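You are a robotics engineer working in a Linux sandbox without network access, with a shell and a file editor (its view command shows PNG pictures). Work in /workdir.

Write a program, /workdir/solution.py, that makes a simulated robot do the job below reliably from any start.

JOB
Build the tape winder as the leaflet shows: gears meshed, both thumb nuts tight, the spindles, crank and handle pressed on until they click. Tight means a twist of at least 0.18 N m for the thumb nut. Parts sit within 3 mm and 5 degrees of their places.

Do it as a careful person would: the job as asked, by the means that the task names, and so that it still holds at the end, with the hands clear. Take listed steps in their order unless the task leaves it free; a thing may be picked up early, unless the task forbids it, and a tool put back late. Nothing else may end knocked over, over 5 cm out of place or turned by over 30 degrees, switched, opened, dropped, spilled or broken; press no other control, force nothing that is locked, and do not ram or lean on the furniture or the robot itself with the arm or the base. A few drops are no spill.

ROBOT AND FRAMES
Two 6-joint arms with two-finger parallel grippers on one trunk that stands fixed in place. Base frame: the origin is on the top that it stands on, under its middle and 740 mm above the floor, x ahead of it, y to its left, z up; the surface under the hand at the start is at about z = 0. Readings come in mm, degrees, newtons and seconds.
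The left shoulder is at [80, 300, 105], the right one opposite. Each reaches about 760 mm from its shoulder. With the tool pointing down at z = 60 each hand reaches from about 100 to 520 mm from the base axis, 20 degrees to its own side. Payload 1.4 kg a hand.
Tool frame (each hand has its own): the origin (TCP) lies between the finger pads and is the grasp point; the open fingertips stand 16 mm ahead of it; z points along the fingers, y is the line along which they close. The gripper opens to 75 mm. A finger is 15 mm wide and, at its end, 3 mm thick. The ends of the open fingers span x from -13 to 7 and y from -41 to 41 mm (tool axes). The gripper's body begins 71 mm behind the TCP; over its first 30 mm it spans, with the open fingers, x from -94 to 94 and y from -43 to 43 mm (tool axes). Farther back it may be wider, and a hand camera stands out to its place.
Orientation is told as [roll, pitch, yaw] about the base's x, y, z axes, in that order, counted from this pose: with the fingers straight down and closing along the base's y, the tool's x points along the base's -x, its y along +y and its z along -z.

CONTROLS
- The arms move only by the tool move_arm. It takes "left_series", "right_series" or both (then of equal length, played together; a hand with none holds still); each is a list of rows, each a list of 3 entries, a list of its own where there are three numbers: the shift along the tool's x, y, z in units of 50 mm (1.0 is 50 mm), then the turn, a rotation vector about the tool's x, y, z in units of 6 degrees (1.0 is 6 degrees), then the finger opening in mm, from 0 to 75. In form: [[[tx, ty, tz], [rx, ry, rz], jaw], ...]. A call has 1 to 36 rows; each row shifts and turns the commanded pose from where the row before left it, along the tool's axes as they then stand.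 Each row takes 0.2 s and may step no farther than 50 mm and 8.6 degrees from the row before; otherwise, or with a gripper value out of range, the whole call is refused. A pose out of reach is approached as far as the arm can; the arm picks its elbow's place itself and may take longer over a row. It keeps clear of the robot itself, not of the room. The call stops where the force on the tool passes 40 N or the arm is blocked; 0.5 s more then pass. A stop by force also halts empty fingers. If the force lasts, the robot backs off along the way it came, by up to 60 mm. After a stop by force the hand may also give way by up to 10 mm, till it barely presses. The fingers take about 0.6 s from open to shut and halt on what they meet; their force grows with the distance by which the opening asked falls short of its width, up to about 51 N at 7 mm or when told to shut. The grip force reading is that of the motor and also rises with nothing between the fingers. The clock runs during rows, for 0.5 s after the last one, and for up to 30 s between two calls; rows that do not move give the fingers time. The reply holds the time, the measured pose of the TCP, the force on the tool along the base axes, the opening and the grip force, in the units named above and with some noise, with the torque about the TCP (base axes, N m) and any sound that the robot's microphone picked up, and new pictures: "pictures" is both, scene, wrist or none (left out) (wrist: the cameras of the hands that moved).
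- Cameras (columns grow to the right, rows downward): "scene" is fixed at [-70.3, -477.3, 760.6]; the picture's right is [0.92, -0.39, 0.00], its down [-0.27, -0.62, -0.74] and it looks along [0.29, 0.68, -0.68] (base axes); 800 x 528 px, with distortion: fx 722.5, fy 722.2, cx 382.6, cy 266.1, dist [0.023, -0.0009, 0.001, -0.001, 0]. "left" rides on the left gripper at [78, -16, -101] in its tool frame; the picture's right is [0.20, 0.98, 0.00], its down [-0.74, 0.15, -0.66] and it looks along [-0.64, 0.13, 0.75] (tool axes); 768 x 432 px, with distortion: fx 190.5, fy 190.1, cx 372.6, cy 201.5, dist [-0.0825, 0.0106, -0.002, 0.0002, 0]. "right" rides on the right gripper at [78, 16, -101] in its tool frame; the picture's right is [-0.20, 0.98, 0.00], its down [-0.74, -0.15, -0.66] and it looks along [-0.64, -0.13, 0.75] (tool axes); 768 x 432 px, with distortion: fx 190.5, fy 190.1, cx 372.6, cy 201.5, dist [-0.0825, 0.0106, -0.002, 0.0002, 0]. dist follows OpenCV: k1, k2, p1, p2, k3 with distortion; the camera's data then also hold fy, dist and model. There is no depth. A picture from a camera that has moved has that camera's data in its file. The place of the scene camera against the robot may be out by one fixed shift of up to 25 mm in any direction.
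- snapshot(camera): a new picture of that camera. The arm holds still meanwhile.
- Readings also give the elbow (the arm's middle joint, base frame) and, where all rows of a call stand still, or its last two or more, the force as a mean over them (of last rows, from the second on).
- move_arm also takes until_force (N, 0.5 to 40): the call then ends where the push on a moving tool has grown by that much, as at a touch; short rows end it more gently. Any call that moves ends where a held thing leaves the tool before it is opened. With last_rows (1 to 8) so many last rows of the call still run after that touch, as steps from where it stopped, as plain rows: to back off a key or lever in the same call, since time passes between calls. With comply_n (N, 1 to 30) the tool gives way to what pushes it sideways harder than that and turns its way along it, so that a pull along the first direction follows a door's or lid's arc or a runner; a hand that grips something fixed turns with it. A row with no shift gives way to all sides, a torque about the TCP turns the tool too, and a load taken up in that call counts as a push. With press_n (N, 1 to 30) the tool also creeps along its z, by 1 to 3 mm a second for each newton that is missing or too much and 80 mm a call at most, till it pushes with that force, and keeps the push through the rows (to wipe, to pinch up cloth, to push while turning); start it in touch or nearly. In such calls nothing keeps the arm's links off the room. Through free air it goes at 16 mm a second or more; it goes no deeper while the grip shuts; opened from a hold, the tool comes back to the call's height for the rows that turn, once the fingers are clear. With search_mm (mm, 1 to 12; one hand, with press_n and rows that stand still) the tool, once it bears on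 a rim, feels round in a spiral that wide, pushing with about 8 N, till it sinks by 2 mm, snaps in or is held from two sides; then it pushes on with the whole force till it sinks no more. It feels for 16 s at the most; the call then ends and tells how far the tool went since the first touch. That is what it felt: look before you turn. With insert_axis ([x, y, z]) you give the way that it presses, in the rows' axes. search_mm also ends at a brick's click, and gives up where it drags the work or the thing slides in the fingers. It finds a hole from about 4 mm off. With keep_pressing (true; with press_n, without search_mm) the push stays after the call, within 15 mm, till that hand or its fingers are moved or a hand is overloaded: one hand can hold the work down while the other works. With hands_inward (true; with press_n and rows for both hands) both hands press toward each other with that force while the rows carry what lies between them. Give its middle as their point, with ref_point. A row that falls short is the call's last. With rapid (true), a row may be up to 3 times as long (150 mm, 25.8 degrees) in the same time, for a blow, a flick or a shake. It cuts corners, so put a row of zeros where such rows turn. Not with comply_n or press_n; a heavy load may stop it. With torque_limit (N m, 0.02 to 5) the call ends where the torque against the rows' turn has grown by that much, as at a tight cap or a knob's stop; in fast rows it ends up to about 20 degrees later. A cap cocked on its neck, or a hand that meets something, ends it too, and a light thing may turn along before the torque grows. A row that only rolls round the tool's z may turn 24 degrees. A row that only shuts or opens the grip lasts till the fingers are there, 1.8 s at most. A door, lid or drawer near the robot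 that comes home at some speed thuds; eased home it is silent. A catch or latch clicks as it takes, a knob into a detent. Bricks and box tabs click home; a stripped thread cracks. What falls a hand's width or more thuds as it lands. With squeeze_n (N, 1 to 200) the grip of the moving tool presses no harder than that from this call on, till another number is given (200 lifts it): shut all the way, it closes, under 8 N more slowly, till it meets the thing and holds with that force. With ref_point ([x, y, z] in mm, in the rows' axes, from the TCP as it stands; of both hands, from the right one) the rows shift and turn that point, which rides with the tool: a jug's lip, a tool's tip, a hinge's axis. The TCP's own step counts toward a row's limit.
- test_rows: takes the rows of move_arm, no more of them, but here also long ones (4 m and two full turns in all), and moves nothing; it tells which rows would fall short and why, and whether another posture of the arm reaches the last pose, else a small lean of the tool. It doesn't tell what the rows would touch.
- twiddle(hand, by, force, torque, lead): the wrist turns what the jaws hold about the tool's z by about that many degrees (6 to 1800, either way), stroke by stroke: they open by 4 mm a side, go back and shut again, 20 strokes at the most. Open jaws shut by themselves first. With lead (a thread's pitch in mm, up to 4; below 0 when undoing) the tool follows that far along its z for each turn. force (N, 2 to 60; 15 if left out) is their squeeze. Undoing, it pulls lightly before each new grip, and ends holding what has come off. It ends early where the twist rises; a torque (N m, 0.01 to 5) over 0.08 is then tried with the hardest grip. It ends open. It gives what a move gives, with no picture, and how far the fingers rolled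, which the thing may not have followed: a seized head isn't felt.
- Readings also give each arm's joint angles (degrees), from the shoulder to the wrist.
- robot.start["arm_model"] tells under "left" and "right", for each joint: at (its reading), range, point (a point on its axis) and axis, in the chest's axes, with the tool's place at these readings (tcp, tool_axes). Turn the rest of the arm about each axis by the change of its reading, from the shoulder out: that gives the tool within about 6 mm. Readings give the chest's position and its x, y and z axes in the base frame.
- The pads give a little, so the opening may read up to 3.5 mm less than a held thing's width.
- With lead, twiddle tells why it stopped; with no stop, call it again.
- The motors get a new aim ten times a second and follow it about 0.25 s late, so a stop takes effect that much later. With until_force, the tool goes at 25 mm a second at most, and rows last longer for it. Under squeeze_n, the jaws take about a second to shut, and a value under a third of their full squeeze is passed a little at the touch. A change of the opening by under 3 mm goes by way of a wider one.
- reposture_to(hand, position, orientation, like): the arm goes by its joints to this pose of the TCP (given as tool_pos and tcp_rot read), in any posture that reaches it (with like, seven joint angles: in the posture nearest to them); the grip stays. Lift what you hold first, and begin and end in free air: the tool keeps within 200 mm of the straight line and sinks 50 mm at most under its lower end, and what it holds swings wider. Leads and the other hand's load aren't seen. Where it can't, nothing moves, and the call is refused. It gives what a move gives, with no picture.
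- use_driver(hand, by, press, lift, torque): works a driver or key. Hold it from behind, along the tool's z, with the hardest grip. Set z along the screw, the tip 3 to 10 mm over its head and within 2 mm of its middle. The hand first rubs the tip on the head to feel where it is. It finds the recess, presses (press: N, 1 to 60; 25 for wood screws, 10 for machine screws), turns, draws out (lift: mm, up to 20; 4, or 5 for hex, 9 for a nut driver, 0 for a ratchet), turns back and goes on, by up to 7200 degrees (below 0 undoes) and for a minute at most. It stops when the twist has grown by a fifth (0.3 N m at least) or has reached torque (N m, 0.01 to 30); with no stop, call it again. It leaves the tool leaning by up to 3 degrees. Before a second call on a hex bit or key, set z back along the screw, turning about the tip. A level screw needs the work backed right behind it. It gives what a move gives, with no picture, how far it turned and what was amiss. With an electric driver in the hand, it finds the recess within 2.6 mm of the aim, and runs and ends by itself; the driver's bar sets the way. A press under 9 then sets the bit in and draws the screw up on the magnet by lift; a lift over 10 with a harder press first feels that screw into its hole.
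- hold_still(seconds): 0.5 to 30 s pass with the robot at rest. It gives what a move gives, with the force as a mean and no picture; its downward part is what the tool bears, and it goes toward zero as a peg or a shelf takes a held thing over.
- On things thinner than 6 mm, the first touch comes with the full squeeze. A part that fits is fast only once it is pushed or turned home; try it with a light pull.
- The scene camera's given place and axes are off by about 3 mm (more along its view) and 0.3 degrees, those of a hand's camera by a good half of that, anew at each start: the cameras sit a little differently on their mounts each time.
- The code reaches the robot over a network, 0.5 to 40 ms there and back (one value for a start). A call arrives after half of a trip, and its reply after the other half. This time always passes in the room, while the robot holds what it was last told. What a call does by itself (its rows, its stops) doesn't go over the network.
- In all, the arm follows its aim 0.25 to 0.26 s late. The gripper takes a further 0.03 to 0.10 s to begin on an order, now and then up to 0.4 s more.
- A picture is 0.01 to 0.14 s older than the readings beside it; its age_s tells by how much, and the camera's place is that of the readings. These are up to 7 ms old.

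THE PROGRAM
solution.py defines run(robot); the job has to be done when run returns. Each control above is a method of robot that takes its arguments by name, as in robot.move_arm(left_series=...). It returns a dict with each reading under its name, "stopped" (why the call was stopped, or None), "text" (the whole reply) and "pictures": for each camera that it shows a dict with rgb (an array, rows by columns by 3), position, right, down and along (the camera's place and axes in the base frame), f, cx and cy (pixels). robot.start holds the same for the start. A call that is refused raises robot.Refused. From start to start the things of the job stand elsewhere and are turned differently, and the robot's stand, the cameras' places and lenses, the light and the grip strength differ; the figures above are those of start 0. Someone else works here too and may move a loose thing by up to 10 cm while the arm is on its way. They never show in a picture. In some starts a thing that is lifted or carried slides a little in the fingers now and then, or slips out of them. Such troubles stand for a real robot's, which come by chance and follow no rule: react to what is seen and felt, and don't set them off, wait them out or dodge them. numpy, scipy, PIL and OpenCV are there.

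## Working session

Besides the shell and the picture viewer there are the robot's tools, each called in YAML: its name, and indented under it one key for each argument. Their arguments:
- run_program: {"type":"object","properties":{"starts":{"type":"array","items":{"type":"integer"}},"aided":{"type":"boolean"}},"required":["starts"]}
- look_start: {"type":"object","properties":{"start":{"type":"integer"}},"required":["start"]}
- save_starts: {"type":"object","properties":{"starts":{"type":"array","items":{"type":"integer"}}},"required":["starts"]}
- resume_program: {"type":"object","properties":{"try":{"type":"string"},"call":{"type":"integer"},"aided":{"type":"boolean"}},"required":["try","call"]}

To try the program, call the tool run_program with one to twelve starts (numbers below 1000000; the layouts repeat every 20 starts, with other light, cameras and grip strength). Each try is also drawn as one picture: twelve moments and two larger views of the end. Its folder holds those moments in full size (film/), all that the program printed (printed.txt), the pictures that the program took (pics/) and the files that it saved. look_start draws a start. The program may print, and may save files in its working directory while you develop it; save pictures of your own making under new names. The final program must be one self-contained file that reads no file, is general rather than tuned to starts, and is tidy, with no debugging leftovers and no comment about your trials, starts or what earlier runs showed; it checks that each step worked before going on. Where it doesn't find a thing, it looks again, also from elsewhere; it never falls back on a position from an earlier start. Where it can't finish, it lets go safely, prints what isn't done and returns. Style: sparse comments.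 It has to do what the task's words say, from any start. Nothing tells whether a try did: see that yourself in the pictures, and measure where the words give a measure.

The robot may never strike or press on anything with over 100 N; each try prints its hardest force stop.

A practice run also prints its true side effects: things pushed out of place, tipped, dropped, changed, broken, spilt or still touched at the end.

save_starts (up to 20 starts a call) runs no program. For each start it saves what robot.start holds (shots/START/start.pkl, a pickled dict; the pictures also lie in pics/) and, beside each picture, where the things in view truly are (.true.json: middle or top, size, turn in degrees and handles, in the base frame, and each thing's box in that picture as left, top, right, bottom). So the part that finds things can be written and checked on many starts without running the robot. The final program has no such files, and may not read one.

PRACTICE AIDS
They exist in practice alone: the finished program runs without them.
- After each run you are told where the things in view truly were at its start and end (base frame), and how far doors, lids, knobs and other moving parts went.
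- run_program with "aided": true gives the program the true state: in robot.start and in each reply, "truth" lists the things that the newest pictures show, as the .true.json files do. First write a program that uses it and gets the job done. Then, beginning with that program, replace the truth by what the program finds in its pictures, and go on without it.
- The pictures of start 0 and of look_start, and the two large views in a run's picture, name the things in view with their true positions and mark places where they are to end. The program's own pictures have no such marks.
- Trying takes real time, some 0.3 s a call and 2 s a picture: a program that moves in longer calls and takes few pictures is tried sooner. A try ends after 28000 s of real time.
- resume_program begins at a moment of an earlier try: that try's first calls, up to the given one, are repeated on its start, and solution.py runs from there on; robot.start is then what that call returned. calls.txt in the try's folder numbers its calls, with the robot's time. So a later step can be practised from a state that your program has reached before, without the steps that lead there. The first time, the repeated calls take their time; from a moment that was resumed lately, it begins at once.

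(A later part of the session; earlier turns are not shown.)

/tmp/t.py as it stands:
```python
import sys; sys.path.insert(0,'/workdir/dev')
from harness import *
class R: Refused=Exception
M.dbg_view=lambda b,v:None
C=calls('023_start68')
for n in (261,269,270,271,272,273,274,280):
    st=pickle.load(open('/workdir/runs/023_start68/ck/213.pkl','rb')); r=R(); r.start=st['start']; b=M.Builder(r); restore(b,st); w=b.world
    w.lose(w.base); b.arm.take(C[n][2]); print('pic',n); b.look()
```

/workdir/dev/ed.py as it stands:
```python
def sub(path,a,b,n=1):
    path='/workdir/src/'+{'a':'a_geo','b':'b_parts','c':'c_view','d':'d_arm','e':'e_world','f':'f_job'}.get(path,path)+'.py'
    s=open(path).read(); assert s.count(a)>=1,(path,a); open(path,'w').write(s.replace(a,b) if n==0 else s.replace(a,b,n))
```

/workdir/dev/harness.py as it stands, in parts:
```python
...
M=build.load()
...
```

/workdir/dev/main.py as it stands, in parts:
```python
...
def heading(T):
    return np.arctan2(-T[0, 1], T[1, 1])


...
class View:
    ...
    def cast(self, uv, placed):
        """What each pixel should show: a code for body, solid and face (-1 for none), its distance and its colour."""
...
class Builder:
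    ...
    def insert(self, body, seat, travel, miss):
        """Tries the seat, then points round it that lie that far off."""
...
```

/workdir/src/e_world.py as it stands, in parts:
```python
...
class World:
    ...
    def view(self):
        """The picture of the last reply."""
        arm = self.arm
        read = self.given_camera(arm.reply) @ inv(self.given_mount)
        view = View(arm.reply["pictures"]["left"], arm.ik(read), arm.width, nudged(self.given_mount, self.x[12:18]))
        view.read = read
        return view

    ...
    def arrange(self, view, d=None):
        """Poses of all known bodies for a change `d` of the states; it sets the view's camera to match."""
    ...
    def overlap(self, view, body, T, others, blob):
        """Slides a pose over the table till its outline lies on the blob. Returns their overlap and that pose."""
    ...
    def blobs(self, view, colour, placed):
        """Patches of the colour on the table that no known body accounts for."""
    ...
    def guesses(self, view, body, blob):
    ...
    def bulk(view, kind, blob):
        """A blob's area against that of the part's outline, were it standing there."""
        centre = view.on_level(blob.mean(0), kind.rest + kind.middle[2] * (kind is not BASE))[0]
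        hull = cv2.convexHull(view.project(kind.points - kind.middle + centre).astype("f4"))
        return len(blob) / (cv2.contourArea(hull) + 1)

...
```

```bash
cd /workdir; python3 - <<'E'
import sys; sys.path.insert(0,'dev')
from ed import sub
sub('e','''            code, _, colour = view.cast(grid, {**others, body: T})
''','''            code, _, colour = view.cast(grid, {**others, body: T, **{b: T @ b.T for b in self.bodies if b.parent is body}})
''')
E
cat >> /tmp/t.py <<'E'
    v=w.view(); pl=w.arrange(v)
    if w.base.T is None:
      for blob in w.blobs(v,M.GREY,pl):
        if len(blob)>500: print('   blob',len(blob),blob.mean(0),round(w.bulk(v,M.BASE,blob),2),[(round(s,2),T[:2,3],round(M.heading(T)/M.DEG)) for s,T in (w.overlap(v,w.base,T,pl,blob) for T in w.guesses(v,w.base,blob))], getattr(v,'merit',None))
E
python3 /tmp/t.py | sed 's/np.float..//g; s/array//g'
```

```text
pic 261
   blob 11740 [393.04  81.49] 0.54 [((0.53), ([294.62, 210.37]), 38), ((0.18), ([242.07, 230.45]), -142), ((0.5), ([293.13, 205.83]), 26), ((0.59), ([294.99, 214.08]), 50), ((0.23), ([257.12, 209.74]), -154), ((0.16), ([241.35, 218.29]), -130)] None
pic 269
   blob 2314 [602.12  39.82] 0.02 [((0.12), ([352.67, 154.01]), 73), ((0.01), ([345.24, 139.18]), -107), ((0.12), ([344.23, 157.53]), 61), ((0.12), ([356.76, 162.53]), 85), ((0.05), ([317.2 , 162.11]), -119), ((0.01), ([345.24, 139.18]), -95)] None
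pic 270
found base 0.55 [307.11 218.02   0.08] 67.31 [(0.69), (0.0), (0.0)]
pic 271
   blob 9938 [508.05  52.88] 0.23 [((0.32), ([319.84, 216.7 ]), 87), ((0.13), ([299.23, 197.2 ]), -93), ((0.37), ([317.69, 210.18]), 75), ((0.32), ([325.77, 218.53]), 99), ((0.17), ([286.66, 204.1 ]), -105), ((0.11), ([297.74, 197.02]), -81)] None
   blob 14952 [ 50.06 183.36] 0.74 [((0.14), ([  78.5 , -400.65]), 7), ((0.17), ([  68.51, -383.3 ]), -173), ((0.16), ([  78.5 , -400.65]), -5), ((0.16), ([  54.41, -402.61]), 19), ((0.16), ([  70.38, -386.93]), 175), ((0.19), ([  55.83, -374.62]), -161)] None
pic 272
pic 273
found base 0.64 [306.5  217.44   0.49] 67.59 [(0.03), (0.05), (0.69)]
pic 274
found base 0.87 [307.38 216.65   0.33] 67.5 [(0.61), (0.03), (0.03)]
pic 280
found base 0.82 [307.57 216.7    0.29] 67.59 [(0.67)]
```

run_program:
  starts: [68,70,71,72,73,74,75,76,77,78]

```text
start 68: the program ran to its end; ended at 1124 s after 393 calls; force stops 0; side effects: none; picture: runs/024_start68/film.png
truly, at the start (base frame, mm): winder base middle [262.0, 193.0, 38.0], turned -94.0 degrees; ball bearing middle [239.0, 17.0, 19.0], turned -90.0 degrees; ball bearing middle [239.0, -45.0, 19.0], turned -90.0 degrees; ball bearing middle [239.0, -107.0, 19.0], turned -90.0 degrees; crank gear middle [220.0, 520.0, 28.0], turned -96.0 degrees; double gear middle [207.0, 401.0, 23.0], turned -96.0 degrees; spindle gear middle [279.0, 388.0, 32.0], turned -96.0 degrees; cassette deck middle [356.0, 445.0, 26.0], turned -96.0 degrees; pillar middle [401.0, 17.0, 26.0], turned -90.0 degrees; washer middle [293.0, 17.0, 19.0], turned -90.0 degrees; pillar middle [401.0, -45.0, 26.0], turned -90.0 degrees; washer middle [293.0, -45.0, 19.0], turned -90.0 degrees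; thumb nut middle [347.0, 17.0, 16.0], turned -90.0 degrees; thumb nut middle [347.0, -45.0, 16.0], turned -90.0 degrees; drive spindle middle [293.0, -107.0, 20.0], turned -90.0 degrees; idler spindle middle [347.0, -107.0, 20.0], turned -90.0 degrees
truly, at the end (base frame, mm): winder base middle [262.0, 193.0, 38.0], turned -94.0 degrees; crank gear middle [213.0, 132.0, 37.0], turned -26.0 degrees; double gear middle [253.0, 150.0, 32.0], turned 114.0 degrees; cassette deck middle [292.0, 191.0, 58.0], turned -94.0 degrees; washer middle [288.0, 123.0, 59.0], turned -126.0 degrees; pillar middle [287.0, 123.0, 33.0], turned -82.0 degrees; thumb nut middle [288.0, 123.0, 67.0], turned -157.0 degrees; thumb nut middle [297.0, 259.0, 67.0], turned -157.0 degrees; drive spindle middle [291.0, 171.0, 69.0], turned 164.0 degrees; idler spindle middle [294.0, 212.0, 69.0], turned -119.0 degrees; crank arm middle [198.0, 125.0, 56.0], turned -155.0 degrees; crank handle middle [181.0, 117.0, 67.0], turned 125.0 degrees; pink record cloth middle [634.0, -244.0, 15.0]; winder parts board middle [320.0, -45.0, 11.0], turned -90.0 degrees; gear board middle [281.0, 453.0, 9.0], turned -96.0 degrees; leaflet middle [595.0, 231.0, 133.0], turned -91.0 degrees
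pillar: something is in the fingers' way
thumb nut: tightened with 0.35 N m
thumb nut: it is not where it was
thumb nut: tightened with 0.35 N m
The tape winder is built.

start 70: the program ran to its end; ended at 1283 s after 459 calls; force stops 0; side effects: none; picture: runs/024_start70/film.png
truly, at the start (base frame, mm): winder base middle [305.0, 200.0, 38.0], turned -90.0 degrees; ball bearing middle [239.0, 17.0, 19.0], turned -90.0 degrees; ball bearing middle [239.0, -45.0, 19.0], turned -90.0 degrees; ball bearing middle [239.0, -107.0, 19.0], turned -90.0 degrees; crank gear middle [237.0, 532.0, 28.0], turned -101.0 degrees; double gear middle [214.0, 415.0, 23.0], turned -101.0 degrees; spindle gear middle [285.0, 396.0, 32.0], turned -101.0 degrees; cassette deck middle [366.0, 446.0, 26.0], turned -101.0 degrees; pillar middle [401.0, 17.0, 26.0], turned -90.0 degrees; washer middle [293.0, 17.0, 19.0], turned -90.0 degrees; pillar middle [401.0, -45.0, 26.0], turned -90.0 degrees; washer middle [293.0, -45.0, 19.0], turned -90.0 degrees; thumb nut middle [347.0, 17.0, 16.0], turned -90.0 degrees; thumb nut middle [347.0, -45.0, 16.0], turned -90.0 degrees; drive spindle middle [293.0, -107.0, 20.0], turned -90.0 degrees; idler spindle middle [347.0, -107.0, 20.0], turned -90.0 degrees
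truly, at the end (base frame, mm): winder base middle [306.0, 200.0, 38.0], turned -90.0 degrees; crank gear middle [261.0, 136.0, 37.0], turned -15.0 degrees; double gear middle [300.0, 157.0, 32.0], turned 107.0 degrees; cassette deck middle [336.0, 200.0, 58.0], turned -90.0 degrees; pillar middle [336.0, 133.0, 33.0], turned -163.0 degrees; washer middle [336.0, 132.0, 59.0], turned -138.0 degrees; thumb nut middle [336.0, 132.0, 67.0], turned -103.0 degrees; thumb nut middle [336.0, 268.0, 67.0], turned 128.0 degrees; drive spindle middle [336.0, 180.0, 69.0], turned 172.0 degrees; idler spindle middle [336.0, 222.0, 69.0], turned -115.0 degrees; crank arm middle [247.0, 129.0, 56.0], turned -152.0 degrees; crank handle middle [230.0, 120.0, 67.0], turned 54.0 degrees; pink record cloth middle [634.0, -244.0, 15.0]; winder parts board middle [320.0, -44.0, 11.0], turned -90.0 degrees; leaflet middle [592.0, 223.0, 133.0], turned -86.0 degrees; gear board middle [293.0, 460.0, 9.0], turned -101.0 degrees
bearing: it does not go on
crank gear: it is not where it was
thumb nut: it does not go on
thumb nut: tightened with 0.42 N m
thumb nut: tightened with 0.34 N m
crank: it does not go on
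handle: it does not go on
The tape winder is built.

start 71: the program ran to its end; ended at 1148 s after 392 calls; force stops 0; side effects: none; picture: runs/024_start71/film.png
truly, at the start (base frame, mm): winder base middle [266.0, 185.0, 38.0], turned -87.0 degrees; ball bearing middle [239.0, 17.0, 19.0], turned -90.0 degrees; ball bearing middle [239.0, -45.0, 19.0], turned -90.0 degrees; ball bearing middle [239.0, -107.0, 19.0], turned -90.0 degrees; crank gear middle [230.0, 532.0, 28.0], turned -95.0 degrees; double gear middle [220.0, 412.0, 23.0], turned -95.0 degrees; spindle gear middle [292.0, 401.0, 32.0], turned -95.0 degrees; cassette deck middle [367.0, 459.0, 26.0], turned -95.0 degrees; pillar middle [401.0, 17.0, 26.0], turned -90.0 degrees; washer middle [293.0, 17.0, 19.0], turned -90.0 degrees; pillar middle [401.0, -45.0, 26.0], turned -90.0 degrees; washer middle [293.0, -45.0, 19.0], turned -90.0 degrees; thumb nut middle [347.0, 17.0, 16.0], turned -90.0 degrees; thumb nut middle [347.0, -45.0, 16.0], turned -90.0 degrees; drive spindle middle [293.0, -107.0, 20.0], turned -90.0 degrees; idler spindle middle [347.0, -107.0, 20.0], turned -90.0 degrees
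truly, at the end (base frame, mm): winder base middle [266.0, 185.0, 38.0], turned -87.0 degrees; crank gear middle [225.0, 119.0, 37.0], turned -11.0 degrees; double gear middle [263.0, 142.0, 32.0], turned 177.0 degrees; spindle gear middle [297.0, 167.0, 41.0], turned 113.0 degrees; cassette deck middle [296.0, 187.0, 58.0], turned -87.0 degrees; pillar middle [300.0, 119.0, 33.0], turned -168.0 degrees; washer middle [300.0, 119.0, 59.0], turned -125.0 degrees; pillar middle [293.0, 255.0, 33.0], turned -55.0 degrees; thumb nut middle [300.0, 119.0, 67.0], turned -159.0 degrees; thumb nut middle [292.0, 254.0, 67.0], turned 138.0 degrees; drive spindle middle [297.0, 167.0, 69.0], turned 170.0 degrees; idler spindle middle [295.0, 208.0, 69.0], turned -105.0 degrees; crank arm middle [212.0, 110.0, 56.0], turned -147.0 degrees; crank handle middle [196.0, 100.0, 67.0], turned 48.0 degrees; pink record cloth middle [634.0, -244.0, 15.0]; winder parts board middle [320.0, -45.0, 11.0], turned -90.0 degrees
thumb nut: tightened with 0.36 N m
thumb nut: tightened with 0.39 N m
crank: it does not go on
The tape winder is built.

start 72: the program ran to its end; ended at 1304 s after 474 calls; force stops 0; side effects: none; picture: runs/024_start72/film.png
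truly, at the start (base frame, mm): winder base middle [305.0, 200.0, 38.0], turned -90.0 degrees; ball bearing middle [239.0, 17.0, 19.0], turned -90.0 degrees; ball bearing middle [239.0, -45.0, 19.0], turned -90.0 degrees; ball bearing middle [239.0, -107.0, 19.0], turned -90.0 degrees; crank gear middle [248.0, 506.0, 28.0], turned -95.0 degrees; double gear middle [238.0, 387.0, 23.0], turned -95.0 degrees; spindle gear middle [310.0, 376.0, 32.0], turned -95.0 degrees; cassette deck middle [386.0, 435.0, 26.0], turned -95.0 degrees; pillar middle [401.0, 17.0, 26.0], turned -90.0 degrees; washer middle [293.0, 17.0, 19.0], turned -90.0 degrees; pillar middle [401.0, -45.0, 26.0], turned -90.0 degrees; washer middle [293.0, -45.0, 19.0], turned -90.0 degrees; thumb nut middle [347.0, 17.0, 16.0], turned -90.0 degrees; thumb nut middle [347.0, -45.0, 16.0], turned -90.0 degrees; drive spindle middle [293.0, -107.0, 20.0], turned -90.0 degrees; idler spindle middle [347.0, -107.0, 20.0], turned -90.0 degrees
truly, at the end (base frame, mm): winder base middle [305.0, 200.0, 38.0], turned -90.0 degrees; crank gear middle [260.0, 135.0, 37.0], turned -1.0 degrees; double gear middle [299.0, 157.0, 32.0], turned -163.0 degrees; cassette deck middle [335.0, 201.0, 58.0], turned -90.0 degrees; pillar middle [335.0, 133.0, 33.0], turned -162.0 degrees; washer middle [335.0, 133.0, 59.0], turned -133.0 degrees; thumb nut middle [335.0, 132.0, 67.0], turned -165.0 degrees; thumb nut middle [335.0, 268.0, 67.0], turned -76.0 degrees; drive spindle middle [335.0, 180.0, 69.0], turned 158.0 degrees; idler spindle middle [335.0, 222.0, 69.0], turned -115.0 degrees; crank arm middle [246.0, 128.0, 55.0], turned -152.0 degrees; crank handle middle [228.0, 119.0, 67.0], turned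 57.0 degrees; pink record cloth middle [634.0, -244.0, 15.0]; winder parts board middle [320.0, -44.0, 11.0], turned -90.0 degrees; leaflet middle [592.0, 206.0, 133.0], turned -92.0 degrees; gear board middle [311.0, 441.0, 9.0], turned -95.0 degrees
bearing: it does not go on
thumb nut: tightened with 0.46 N m
thumb nut: it does not go on
thumb nut: tightened with 0.45 N m
crank: it does not go on
The tape winder is built.

start 73: the program ran to its end; ended at 1227 s after 443 calls; force stops 0; side effects: none; picture: runs/024_start73/film.png
truly, at the start (base frame, mm): winder base middle [305.0, 200.0, 38.0], turned -90.0 degrees; ball bearing middle [239.0, 17.0, 19.0], turned -90.0 degrees; ball bearing middle [239.0, -45.0, 19.0], turned -90.0 degrees; ball bearing middle [239.0, -107.0, 19.0], turned -90.0 degrees; crank gear middle [224.0, 524.0, 28.0], turned -98.0 degrees; double gear middle [207.0, 405.0, 23.0], turned -98.0 degrees; spindle gear middle [279.0, 390.0, 32.0], turned -98.0 degrees; cassette deck middle [357.0, 444.0, 26.0], turned -98.0 degrees; pillar middle [401.0, 17.0, 26.0], turned -90.0 degrees; washer middle [293.0, 17.0, 19.0], turned -90.0 degrees; pillar middle [401.0, -45.0, 26.0], turned -90.0 degrees; washer middle [293.0, -45.0, 19.0], turned -90.0 degrees; thumb nut middle [347.0, 17.0, 16.0], turned -90.0 degrees; thumb nut middle [347.0, -45.0, 16.0], turned -90.0 degrees; drive spindle middle [293.0, -107.0, 20.0], turned -90.0 degrees; idler spindle middle [347.0, -107.0, 20.0], turned -90.0 degrees
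truly, at the end (base frame, mm): winder base middle [305.0, 200.0, 38.0], turned -90.0 degrees; crank gear middle [260.0, 135.0, 37.0], turned -94.0 degrees; double gear middle [299.0, 157.0, 32.0], turned 130.0 degrees; cassette deck middle [336.0, 200.0, 58.0], turned -90.0 degrees; pillar middle [335.0, 132.0, 33.0], turned -162.0 degrees; washer middle [335.0, 132.0, 59.0], turned -134.0 degrees; pillar middle [336.0, 268.0, 33.0], turned -51.0 degrees; washer middle [336.0, 268.0, 59.0], turned -123.0 degrees; thumb nut middle [335.0, 132.0, 67.0], turned -154.0 degrees; thumb nut middle [335.0, 268.0, 67.0], turned 128.0 degrees; drive spindle middle [335.0, 180.0, 69.0], turned 155.0 degrees; idler spindle middle [336.0, 222.0, 69.0], turned -114.0 degrees; crank arm middle [246.0, 128.0, 55.0], turned -150.0 degrees; crank handle middle [229.0, 118.0, 67.0], turned -141.0 degrees; pink record cloth middle [634.0, -244.0, 15.0]; winder parts board middle [321.0, -44.0, 11.0], turned -90.0 degrees
crank gear: it does not go on
thumb nut: tightened with 0.42 N m
thumb nut: tightened with 0.39 N m
crank: it does not go on
The tape winder is built.

start 74: the program ran to its end; ended at 1183 s after 429 calls; force stops 0; side effects: none; picture: runs/024_start74/film.png
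truly, at the start (base frame, mm): winder base middle [305.0, 200.0, 38.0], turned -90.0 degrees; ball bearing middle [239.0, 17.0, 19.0], turned -90.0 degrees; ball bearing middle [239.0, -45.0, 19.0], turned -90.0 degrees; ball bearing middle [239.0, -107.0, 19.0], turned -90.0 degrees; crank gear middle [272.0, 535.0, 28.0], turned -99.0 degrees; double gear middle [253.0, 417.0, 23.0], turned -99.0 degrees; spindle gear middle [325.0, 400.0, 32.0], turned -99.0 degrees; cassette deck middle [404.0, 454.0, 26.0], turned -99.0 degrees; pillar middle [401.0, 17.0, 26.0], turned -90.0 degrees; washer middle [293.0, 17.0, 19.0], turned -90.0 degrees; pillar middle [401.0, -45.0, 26.0], turned -90.0 degrees; washer middle [293.0, -45.0, 19.0], turned -90.0 degrees; thumb nut middle [347.0, 17.0, 16.0], turned -90.0 degrees; thumb nut middle [347.0, -45.0, 16.0], turned -90.0 degrees; drive spindle middle [293.0, -107.0, 20.0], turned -90.0 degrees; idler spindle middle [347.0, -107.0, 20.0], turned -90.0 degrees
truly, at the end (base frame, mm): winder base middle [305.0, 200.0, 38.0], turned -90.0 degrees; crank gear middle [260.0, 136.0, 37.0], turned -2.0 degrees; double gear middle [299.0, 157.0, 32.0], turned 130.0 degrees; cassette deck middle [335.0, 200.0, 58.0], turned -90.0 degrees; washer middle [335.0, 132.0, 59.0], turned -142.0 degrees; thumb nut middle [335.0, 132.0, 67.0], turned -154.0 degrees; thumb nut middle [335.0, 268.0, 67.0], turned -76.0 degrees; drive spindle middle [335.0, 180.0, 69.0], turned 160.0 degrees; idler spindle middle [335.0, 222.0, 69.0], turned -115.0 degrees; crank arm middle [247.0, 129.0, 56.0], turned -152.0 degrees; crank handle middle [229.0, 120.0, 67.0], turned -145.0 degrees; pink record cloth middle [634.0, -244.0, 15.0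]; winder parts board middle [321.0, -44.0, 11.0], turned -90.0 degrees; leaflet middle [596.0, 209.0, 133.0], turned -91.0 degrees; gear board middle [330.0, 465.0, 9.0], turned -99.0 degrees
bearing: it does not go on
double gear: it does not go on
thumb nut: tightened with 0.40 N m
thumb nut: tightened with 0.34 N m
The tape winder is built.

start 75: the program ran to its end; ended at 1110 s after 392 calls; force stops 0; side effects: none; picture: runs/024_start75/film.png
truly, at the start (base frame, mm): winder base middle [265.0, 187.0, 38.0], turned -97.0 degrees; ball bearing middle [239.0, 17.0, 19.0], turned -90.0 degrees; ball bearing middle [239.0, -45.0, 19.0], turned -90.0 degrees; ball bearing middle [239.0, -107.0, 19.0], turned -90.0 degrees; crank gear middle [252.0, 501.0, 28.0], turned -90.0 degrees; double gear middle [251.0, 381.0, 23.0], turned -90.0 degrees; spindle gear middle [324.0, 375.0, 32.0], turned -90.0 degrees; cassette deck middle [394.0, 439.0, 26.0], turned -90.0 degrees; pillar middle [401.0, 17.0, 26.0], turned -90.0 degrees; washer middle [293.0, 17.0, 19.0], turned -90.0 degrees; pillar middle [401.0, -45.0, 26.0], turned -90.0 degrees; washer middle [293.0, -45.0, 19.0], turned -90.0 degrees; thumb nut middle [347.0, 17.0, 16.0], turned -90.0 degrees; thumb nut middle [347.0, -45.0, 16.0], turned -90.0 degrees; drive spindle middle [293.0, -107.0, 20.0], turned -90.0 degrees; idler spindle middle [347.0, -107.0, 20.0], turned -90.0 degrees
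truly, at the end (base frame, mm): winder base middle [265.0, 187.0, 38.0], turned -97.0 degrees; crank gear middle [209.0, 129.0, 40.0], turned 111.0 degrees; double gear middle [257.0, 144.0, 35.0], turned -11.0 degrees; cassette deck middle [295.0, 184.0, 58.0], turned -97.0 degrees; pillar middle [287.0, 116.0, 33.0], turned -7.0 degrees; washer middle [287.0, 116.0, 59.0], turned -143.0 degrees; washer middle [304.0, 250.0, 59.0], turned -126.0 degrees; thumb nut middle [287.0, 116.0, 67.0], turned -158.0 degrees; thumb nut middle [304.0, 251.0, 67.0], turned 76.0 degrees; drive spindle middle [294.0, 163.0, 69.0], turned 105.0 degrees; idler spindle middle [298.0, 205.0, 69.0], turned -121.0 degrees; crank arm middle [215.0, 118.0, 61.0], turned -46.0 degrees; crank handle middle [226.0, 105.0, 76.0], turned -38.0 degrees; winder parts board middle [321.0, -45.0, 11.0], turned -90.0 degrees; pink record cloth middle [634.0, -244.0, 15.0]; gear board middle [319.0, 440.0, 9.0], turned -91.0 degrees
thumb nut: tightened with 0.30 N m
thumb nut: it does not go on
thumb nut: tightened with 0.50 N m
Stopped: the crank does not point as in the leaflet. Not done: handle.

start 76: the program ran to its end; ended at 1158 s after 414 calls; force stops 0; side effects: none; picture: runs/024_start76/film.png
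truly, at the start (base frame, mm): winder base middle [305.0, 200.0, 38.0], turned -90.0 degrees; ball bearing middle [239.0, 17.0, 19.0], turned -90.0 degrees; ball bearing middle [239.0, -45.0, 19.0], turned -90.0 degrees; ball bearing middle [239.0, -107.0, 19.0], turned -90.0 degrees; crank gear middle [250.0, 530.0, 28.0], turned -94.0 degrees; double gear middle [242.0, 411.0, 23.0], turned -94.0 degrees; spindle gear middle [314.0, 401.0, 32.0], turned -94.0 degrees; cassette deck middle [388.0, 461.0, 26.0], turned -94.0 degrees; pillar middle [401.0, 17.0, 26.0], turned -90.0 degrees; washer middle [293.0, 17.0, 19.0], turned -90.0 degrees; pillar middle [401.0, -45.0, 26.0], turned -90.0 degrees; washer middle [293.0, -45.0, 19.0], turned -90.0 degrees; thumb nut middle [347.0, 17.0, 16.0], turned -90.0 degrees; thumb nut middle [347.0, -45.0, 16.0], turned -90.0 degrees; drive spindle middle [293.0, -107.0, 20.0], turned -90.0 degrees; idler spindle middle [347.0, -107.0, 20.0], turned -90.0 degrees
truly, at the end (base frame, mm): winder base middle [305.0, 200.0, 38.0], turned -90.0 degrees; crank gear middle [260.0, 136.0, 37.0], turned -8.0 degrees; double gear middle [299.0, 157.0, 32.0], turned -176.0 degrees; cassette deck middle [336.0, 200.0, 58.0], turned -90.0 degrees; pillar middle [335.0, 132.0, 33.0], turned -163.0 degrees; washer middle [335.0, 132.0, 59.0], turned -129.0 degrees; washer middle [336.0, 268.0, 59.0], turned -122.0 degrees; thumb nut middle [335.0, 132.0, 67.0], turned -152.0 degrees; thumb nut middle [335.0, 268.0, 67.0], turned 122.0 degrees; drive spindle middle [335.0, 180.0, 69.0], turned -160.0 degrees; idler spindle middle [336.0, 222.0, 69.0], turned -115.0 degrees; crank arm middle [247.0, 128.0, 56.0], turned -150.0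 degrees; crank handle middle [230.0, 118.0, 68.0], turned 58.0 degrees; pink record cloth middle [634.0, -244.0, 15.0]; winder parts board middle [320.0, -44.0, 11.0], turned -90.0 degrees; leaflet middle [596.0, 169.0, 133.0], turned -91.0 degrees
bearing: it does not go on
thumb nut: tightened with 0.34 N m
thumb nut: tightened with 0.43 N m
The tape winder is built.

start 77: the program ran to its end; ended at 1102 s after 393 calls; force stops 0; side effects: none; picture: runs/024_start77/film.png
truly, at the start (base frame, mm): winder base middle [305.0, 200.0, 38.0], turned -90.0 degrees; ball bearing middle [239.0, 17.0, 19.0], turned -90.0 degrees; ball bearing middle [239.0, -45.0, 19.0], turned -90.0 degrees; ball bearing middle [239.0, -107.0, 19.0], turned -90.0 degrees; crank gear middle [244.0, 516.0, 28.0], turned -90.0 degrees; double gear middle [243.0, 396.0, 23.0], turned -90.0 degrees; spindle gear middle [316.0, 390.0, 32.0], turned -90.0 degrees; cassette deck middle [387.0, 455.0, 26.0], turned -90.0 degrees; pillar middle [401.0, 17.0, 26.0], turned -90.0 degrees; washer middle [293.0, 17.0, 19.0], turned -90.0 degrees; pillar middle [401.0, -45.0, 26.0], turned -90.0 degrees; washer middle [293.0, -45.0, 19.0], turned -90.0 degrees; thumb nut middle [347.0, 17.0, 16.0], turned -90.0 degrees; thumb nut middle [347.0, -45.0, 16.0], turned -90.0 degrees; drive spindle middle [293.0, -107.0, 20.0], turned -90.0 degrees; idler spindle middle [347.0, -107.0, 20.0], turned -90.0 degrees
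truly, at the end (base frame, mm): winder base middle [305.0, 200.0, 38.0], turned -90.0 degrees; crank gear middle [260.0, 136.0, 37.0], turned 17.0 degrees; double gear middle [299.0, 157.0, 32.0], turned 167.0 degrees; spindle gear middle [335.0, 180.0, 41.0], turned -173.0 degrees; cassette deck middle [335.0, 200.0, 58.0], turned -90.0 degrees; pillar middle [335.0, 132.0, 33.0], turned -163.0 degrees; washer middle [335.0, 133.0, 59.0], turned -135.0 degrees; pillar middle [335.0, 268.0, 33.0], turned -53.0 degrees; washer middle [335.0, 268.0, 59.0], turned -126.0 degrees; thumb nut middle [335.0, 132.0, 67.0], turned -154.0 degrees; thumb nut middle [335.0, 268.0, 67.0], turned 126.0 degrees; drive spindle middle [335.0, 180.0, 69.0], turned -177.0 degrees; idler spindle middle [335.0, 222.0, 69.0], turned -115.0 degrees; crank arm middle [246.0, 127.0, 55.0], turned -149.0 degrees; crank handle middle [229.0, 117.0, 67.0], turned 60.0 degrees; pink record cloth middle [634.0, -244.0, 15.0]
washer: it does not go on
thumb nut: tightened with 0.40 N m
thumb nut: tightened with 0.35 N m
The tape winder is built.

start 78: the program ran to its end; ended at 1208 s after 419 calls; force stops 0; side effects: none; picture: runs/024_start78/film.png
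truly, at the start (base frame, mm): winder base middle [305.0, 200.0, 38.0], turned -90.0 degrees; ball bearing middle [239.0, 17.0, 19.0], turned -90.0 degrees; ball bearing middle [239.0, -45.0, 19.0], turned -90.0 degrees; ball bearing middle [239.0, -107.0, 19.0], turned -90.0 degrees; crank gear middle [258.0, 522.0, 28.0], turned -90.0 degrees; double gear middle [257.0, 402.0, 23.0], turned -90.0 degrees; spindle gear middle [330.0, 397.0, 32.0], turned -90.0 degrees; cassette deck middle [401.0, 462.0, 26.0], turned -90.0 degrees; pillar middle [401.0, 17.0, 26.0], turned -90.0 degrees; washer middle [293.0, 17.0, 19.0], turned -90.0 degrees; pillar middle [401.0, -45.0, 26.0], turned -90.0 degrees; washer middle [293.0, -45.0, 19.0], turned -90.0 degrees; thumb nut middle [347.0, 17.0, 16.0], turned -90.0 degrees; thumb nut middle [347.0, -45.0, 16.0], turned -90.0 degrees; drive spindle middle [293.0, -107.0, 20.0], turned -90.0 degrees; idler spindle middle [347.0, -107.0, 20.0], turned -90.0 degrees
truly, at the end (base frame, mm): winder base middle [306.0, 200.0, 38.0], turned -90.0 degrees; crank gear middle [260.0, 137.0, 37.0], turned 5.0 degrees; double gear middle [300.0, 158.0, 32.0], turned -174.0 degrees; cassette deck middle [336.0, 201.0, 58.0], turned -90.0 degrees; pillar middle [335.0, 132.0, 33.0], turned -162.0 degrees; washer middle [335.0, 132.0, 59.0], turned -134.0 degrees; thumb nut middle [335.0, 132.0, 67.0], turned -149.0 degrees; thumb nut middle [336.0, 268.0, 67.0], turned -155.0 degrees; drive spindle middle [336.0, 180.0, 69.0], turned -162.0 degrees; idler spindle middle [336.0, 222.0, 69.0], turned -115.0 degrees; crank arm middle [247.0, 128.0, 56.0], turned -149.0 degrees; crank handle middle [230.0, 118.0, 67.0], turned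 142.0 degrees; pink record cloth middle [634.0, -244.0, 15.0]; winder parts board middle [320.0, -45.0, 11.0], turned -90.0 degrees; leaflet middle [581.0, 139.0, 133.0], turned -90.0 degrees; gear board middle [326.0, 462.0, 9.0], turned -90.0 degrees
thumb nut: tightened with 0.30 N m
thumb nut: it does not go on
thumb nut: tightened with 0.30 N m
The tape winder is built.
```

```bash
cd /workdir; ls; ls runs | tail -15; wc -l src/*.py; awk '/== placed handle/{f=1} f' runs/024_start75/log.txt | cut -c1-260 | head -80
```

```text
dev
pics
runs
shots
solution.py
src
start0
023_start65
023_start66
023_start67
023_start68
023_start69
024_start68
024_start70
024_start71
024_start72
024_start73
024_start74
024_start75
024_start76
024_start77
024_start78
   85 src/a_geo.py
  130 src/b_parts.py
  235 src/c_view.py
  126 src/d_arm.py
  333 src/e_world.py
  626 src/f_job.py
 1535 total
== placed handle call 381 t=1079.0 real=1983
crank off 180.54 -180.0 [-13.75 -46.14  53.31]
  align [-1.54  0.35 -0.47] [-0.19  0.48 -0.05]
  align [ 0.46 -0.35  1.23] [-0.07 -0.01 -0.05]
  at grip [ 0.6 -0.5 -1.9]
  at grip [ 0.7  -0.62 -0.3 ]
  turned [ 2.63 -9.44 -1.52  0.    0.01  0.24] 21.7 [-0.5, -2.0, 1.5]
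   pic390 nu [ 0.35 -0.   -0.3 ] crank3:0.7/0.0 doubl4:0.9/0.0 crank5:0.5/0.2 handl17:0.0/0.0
```

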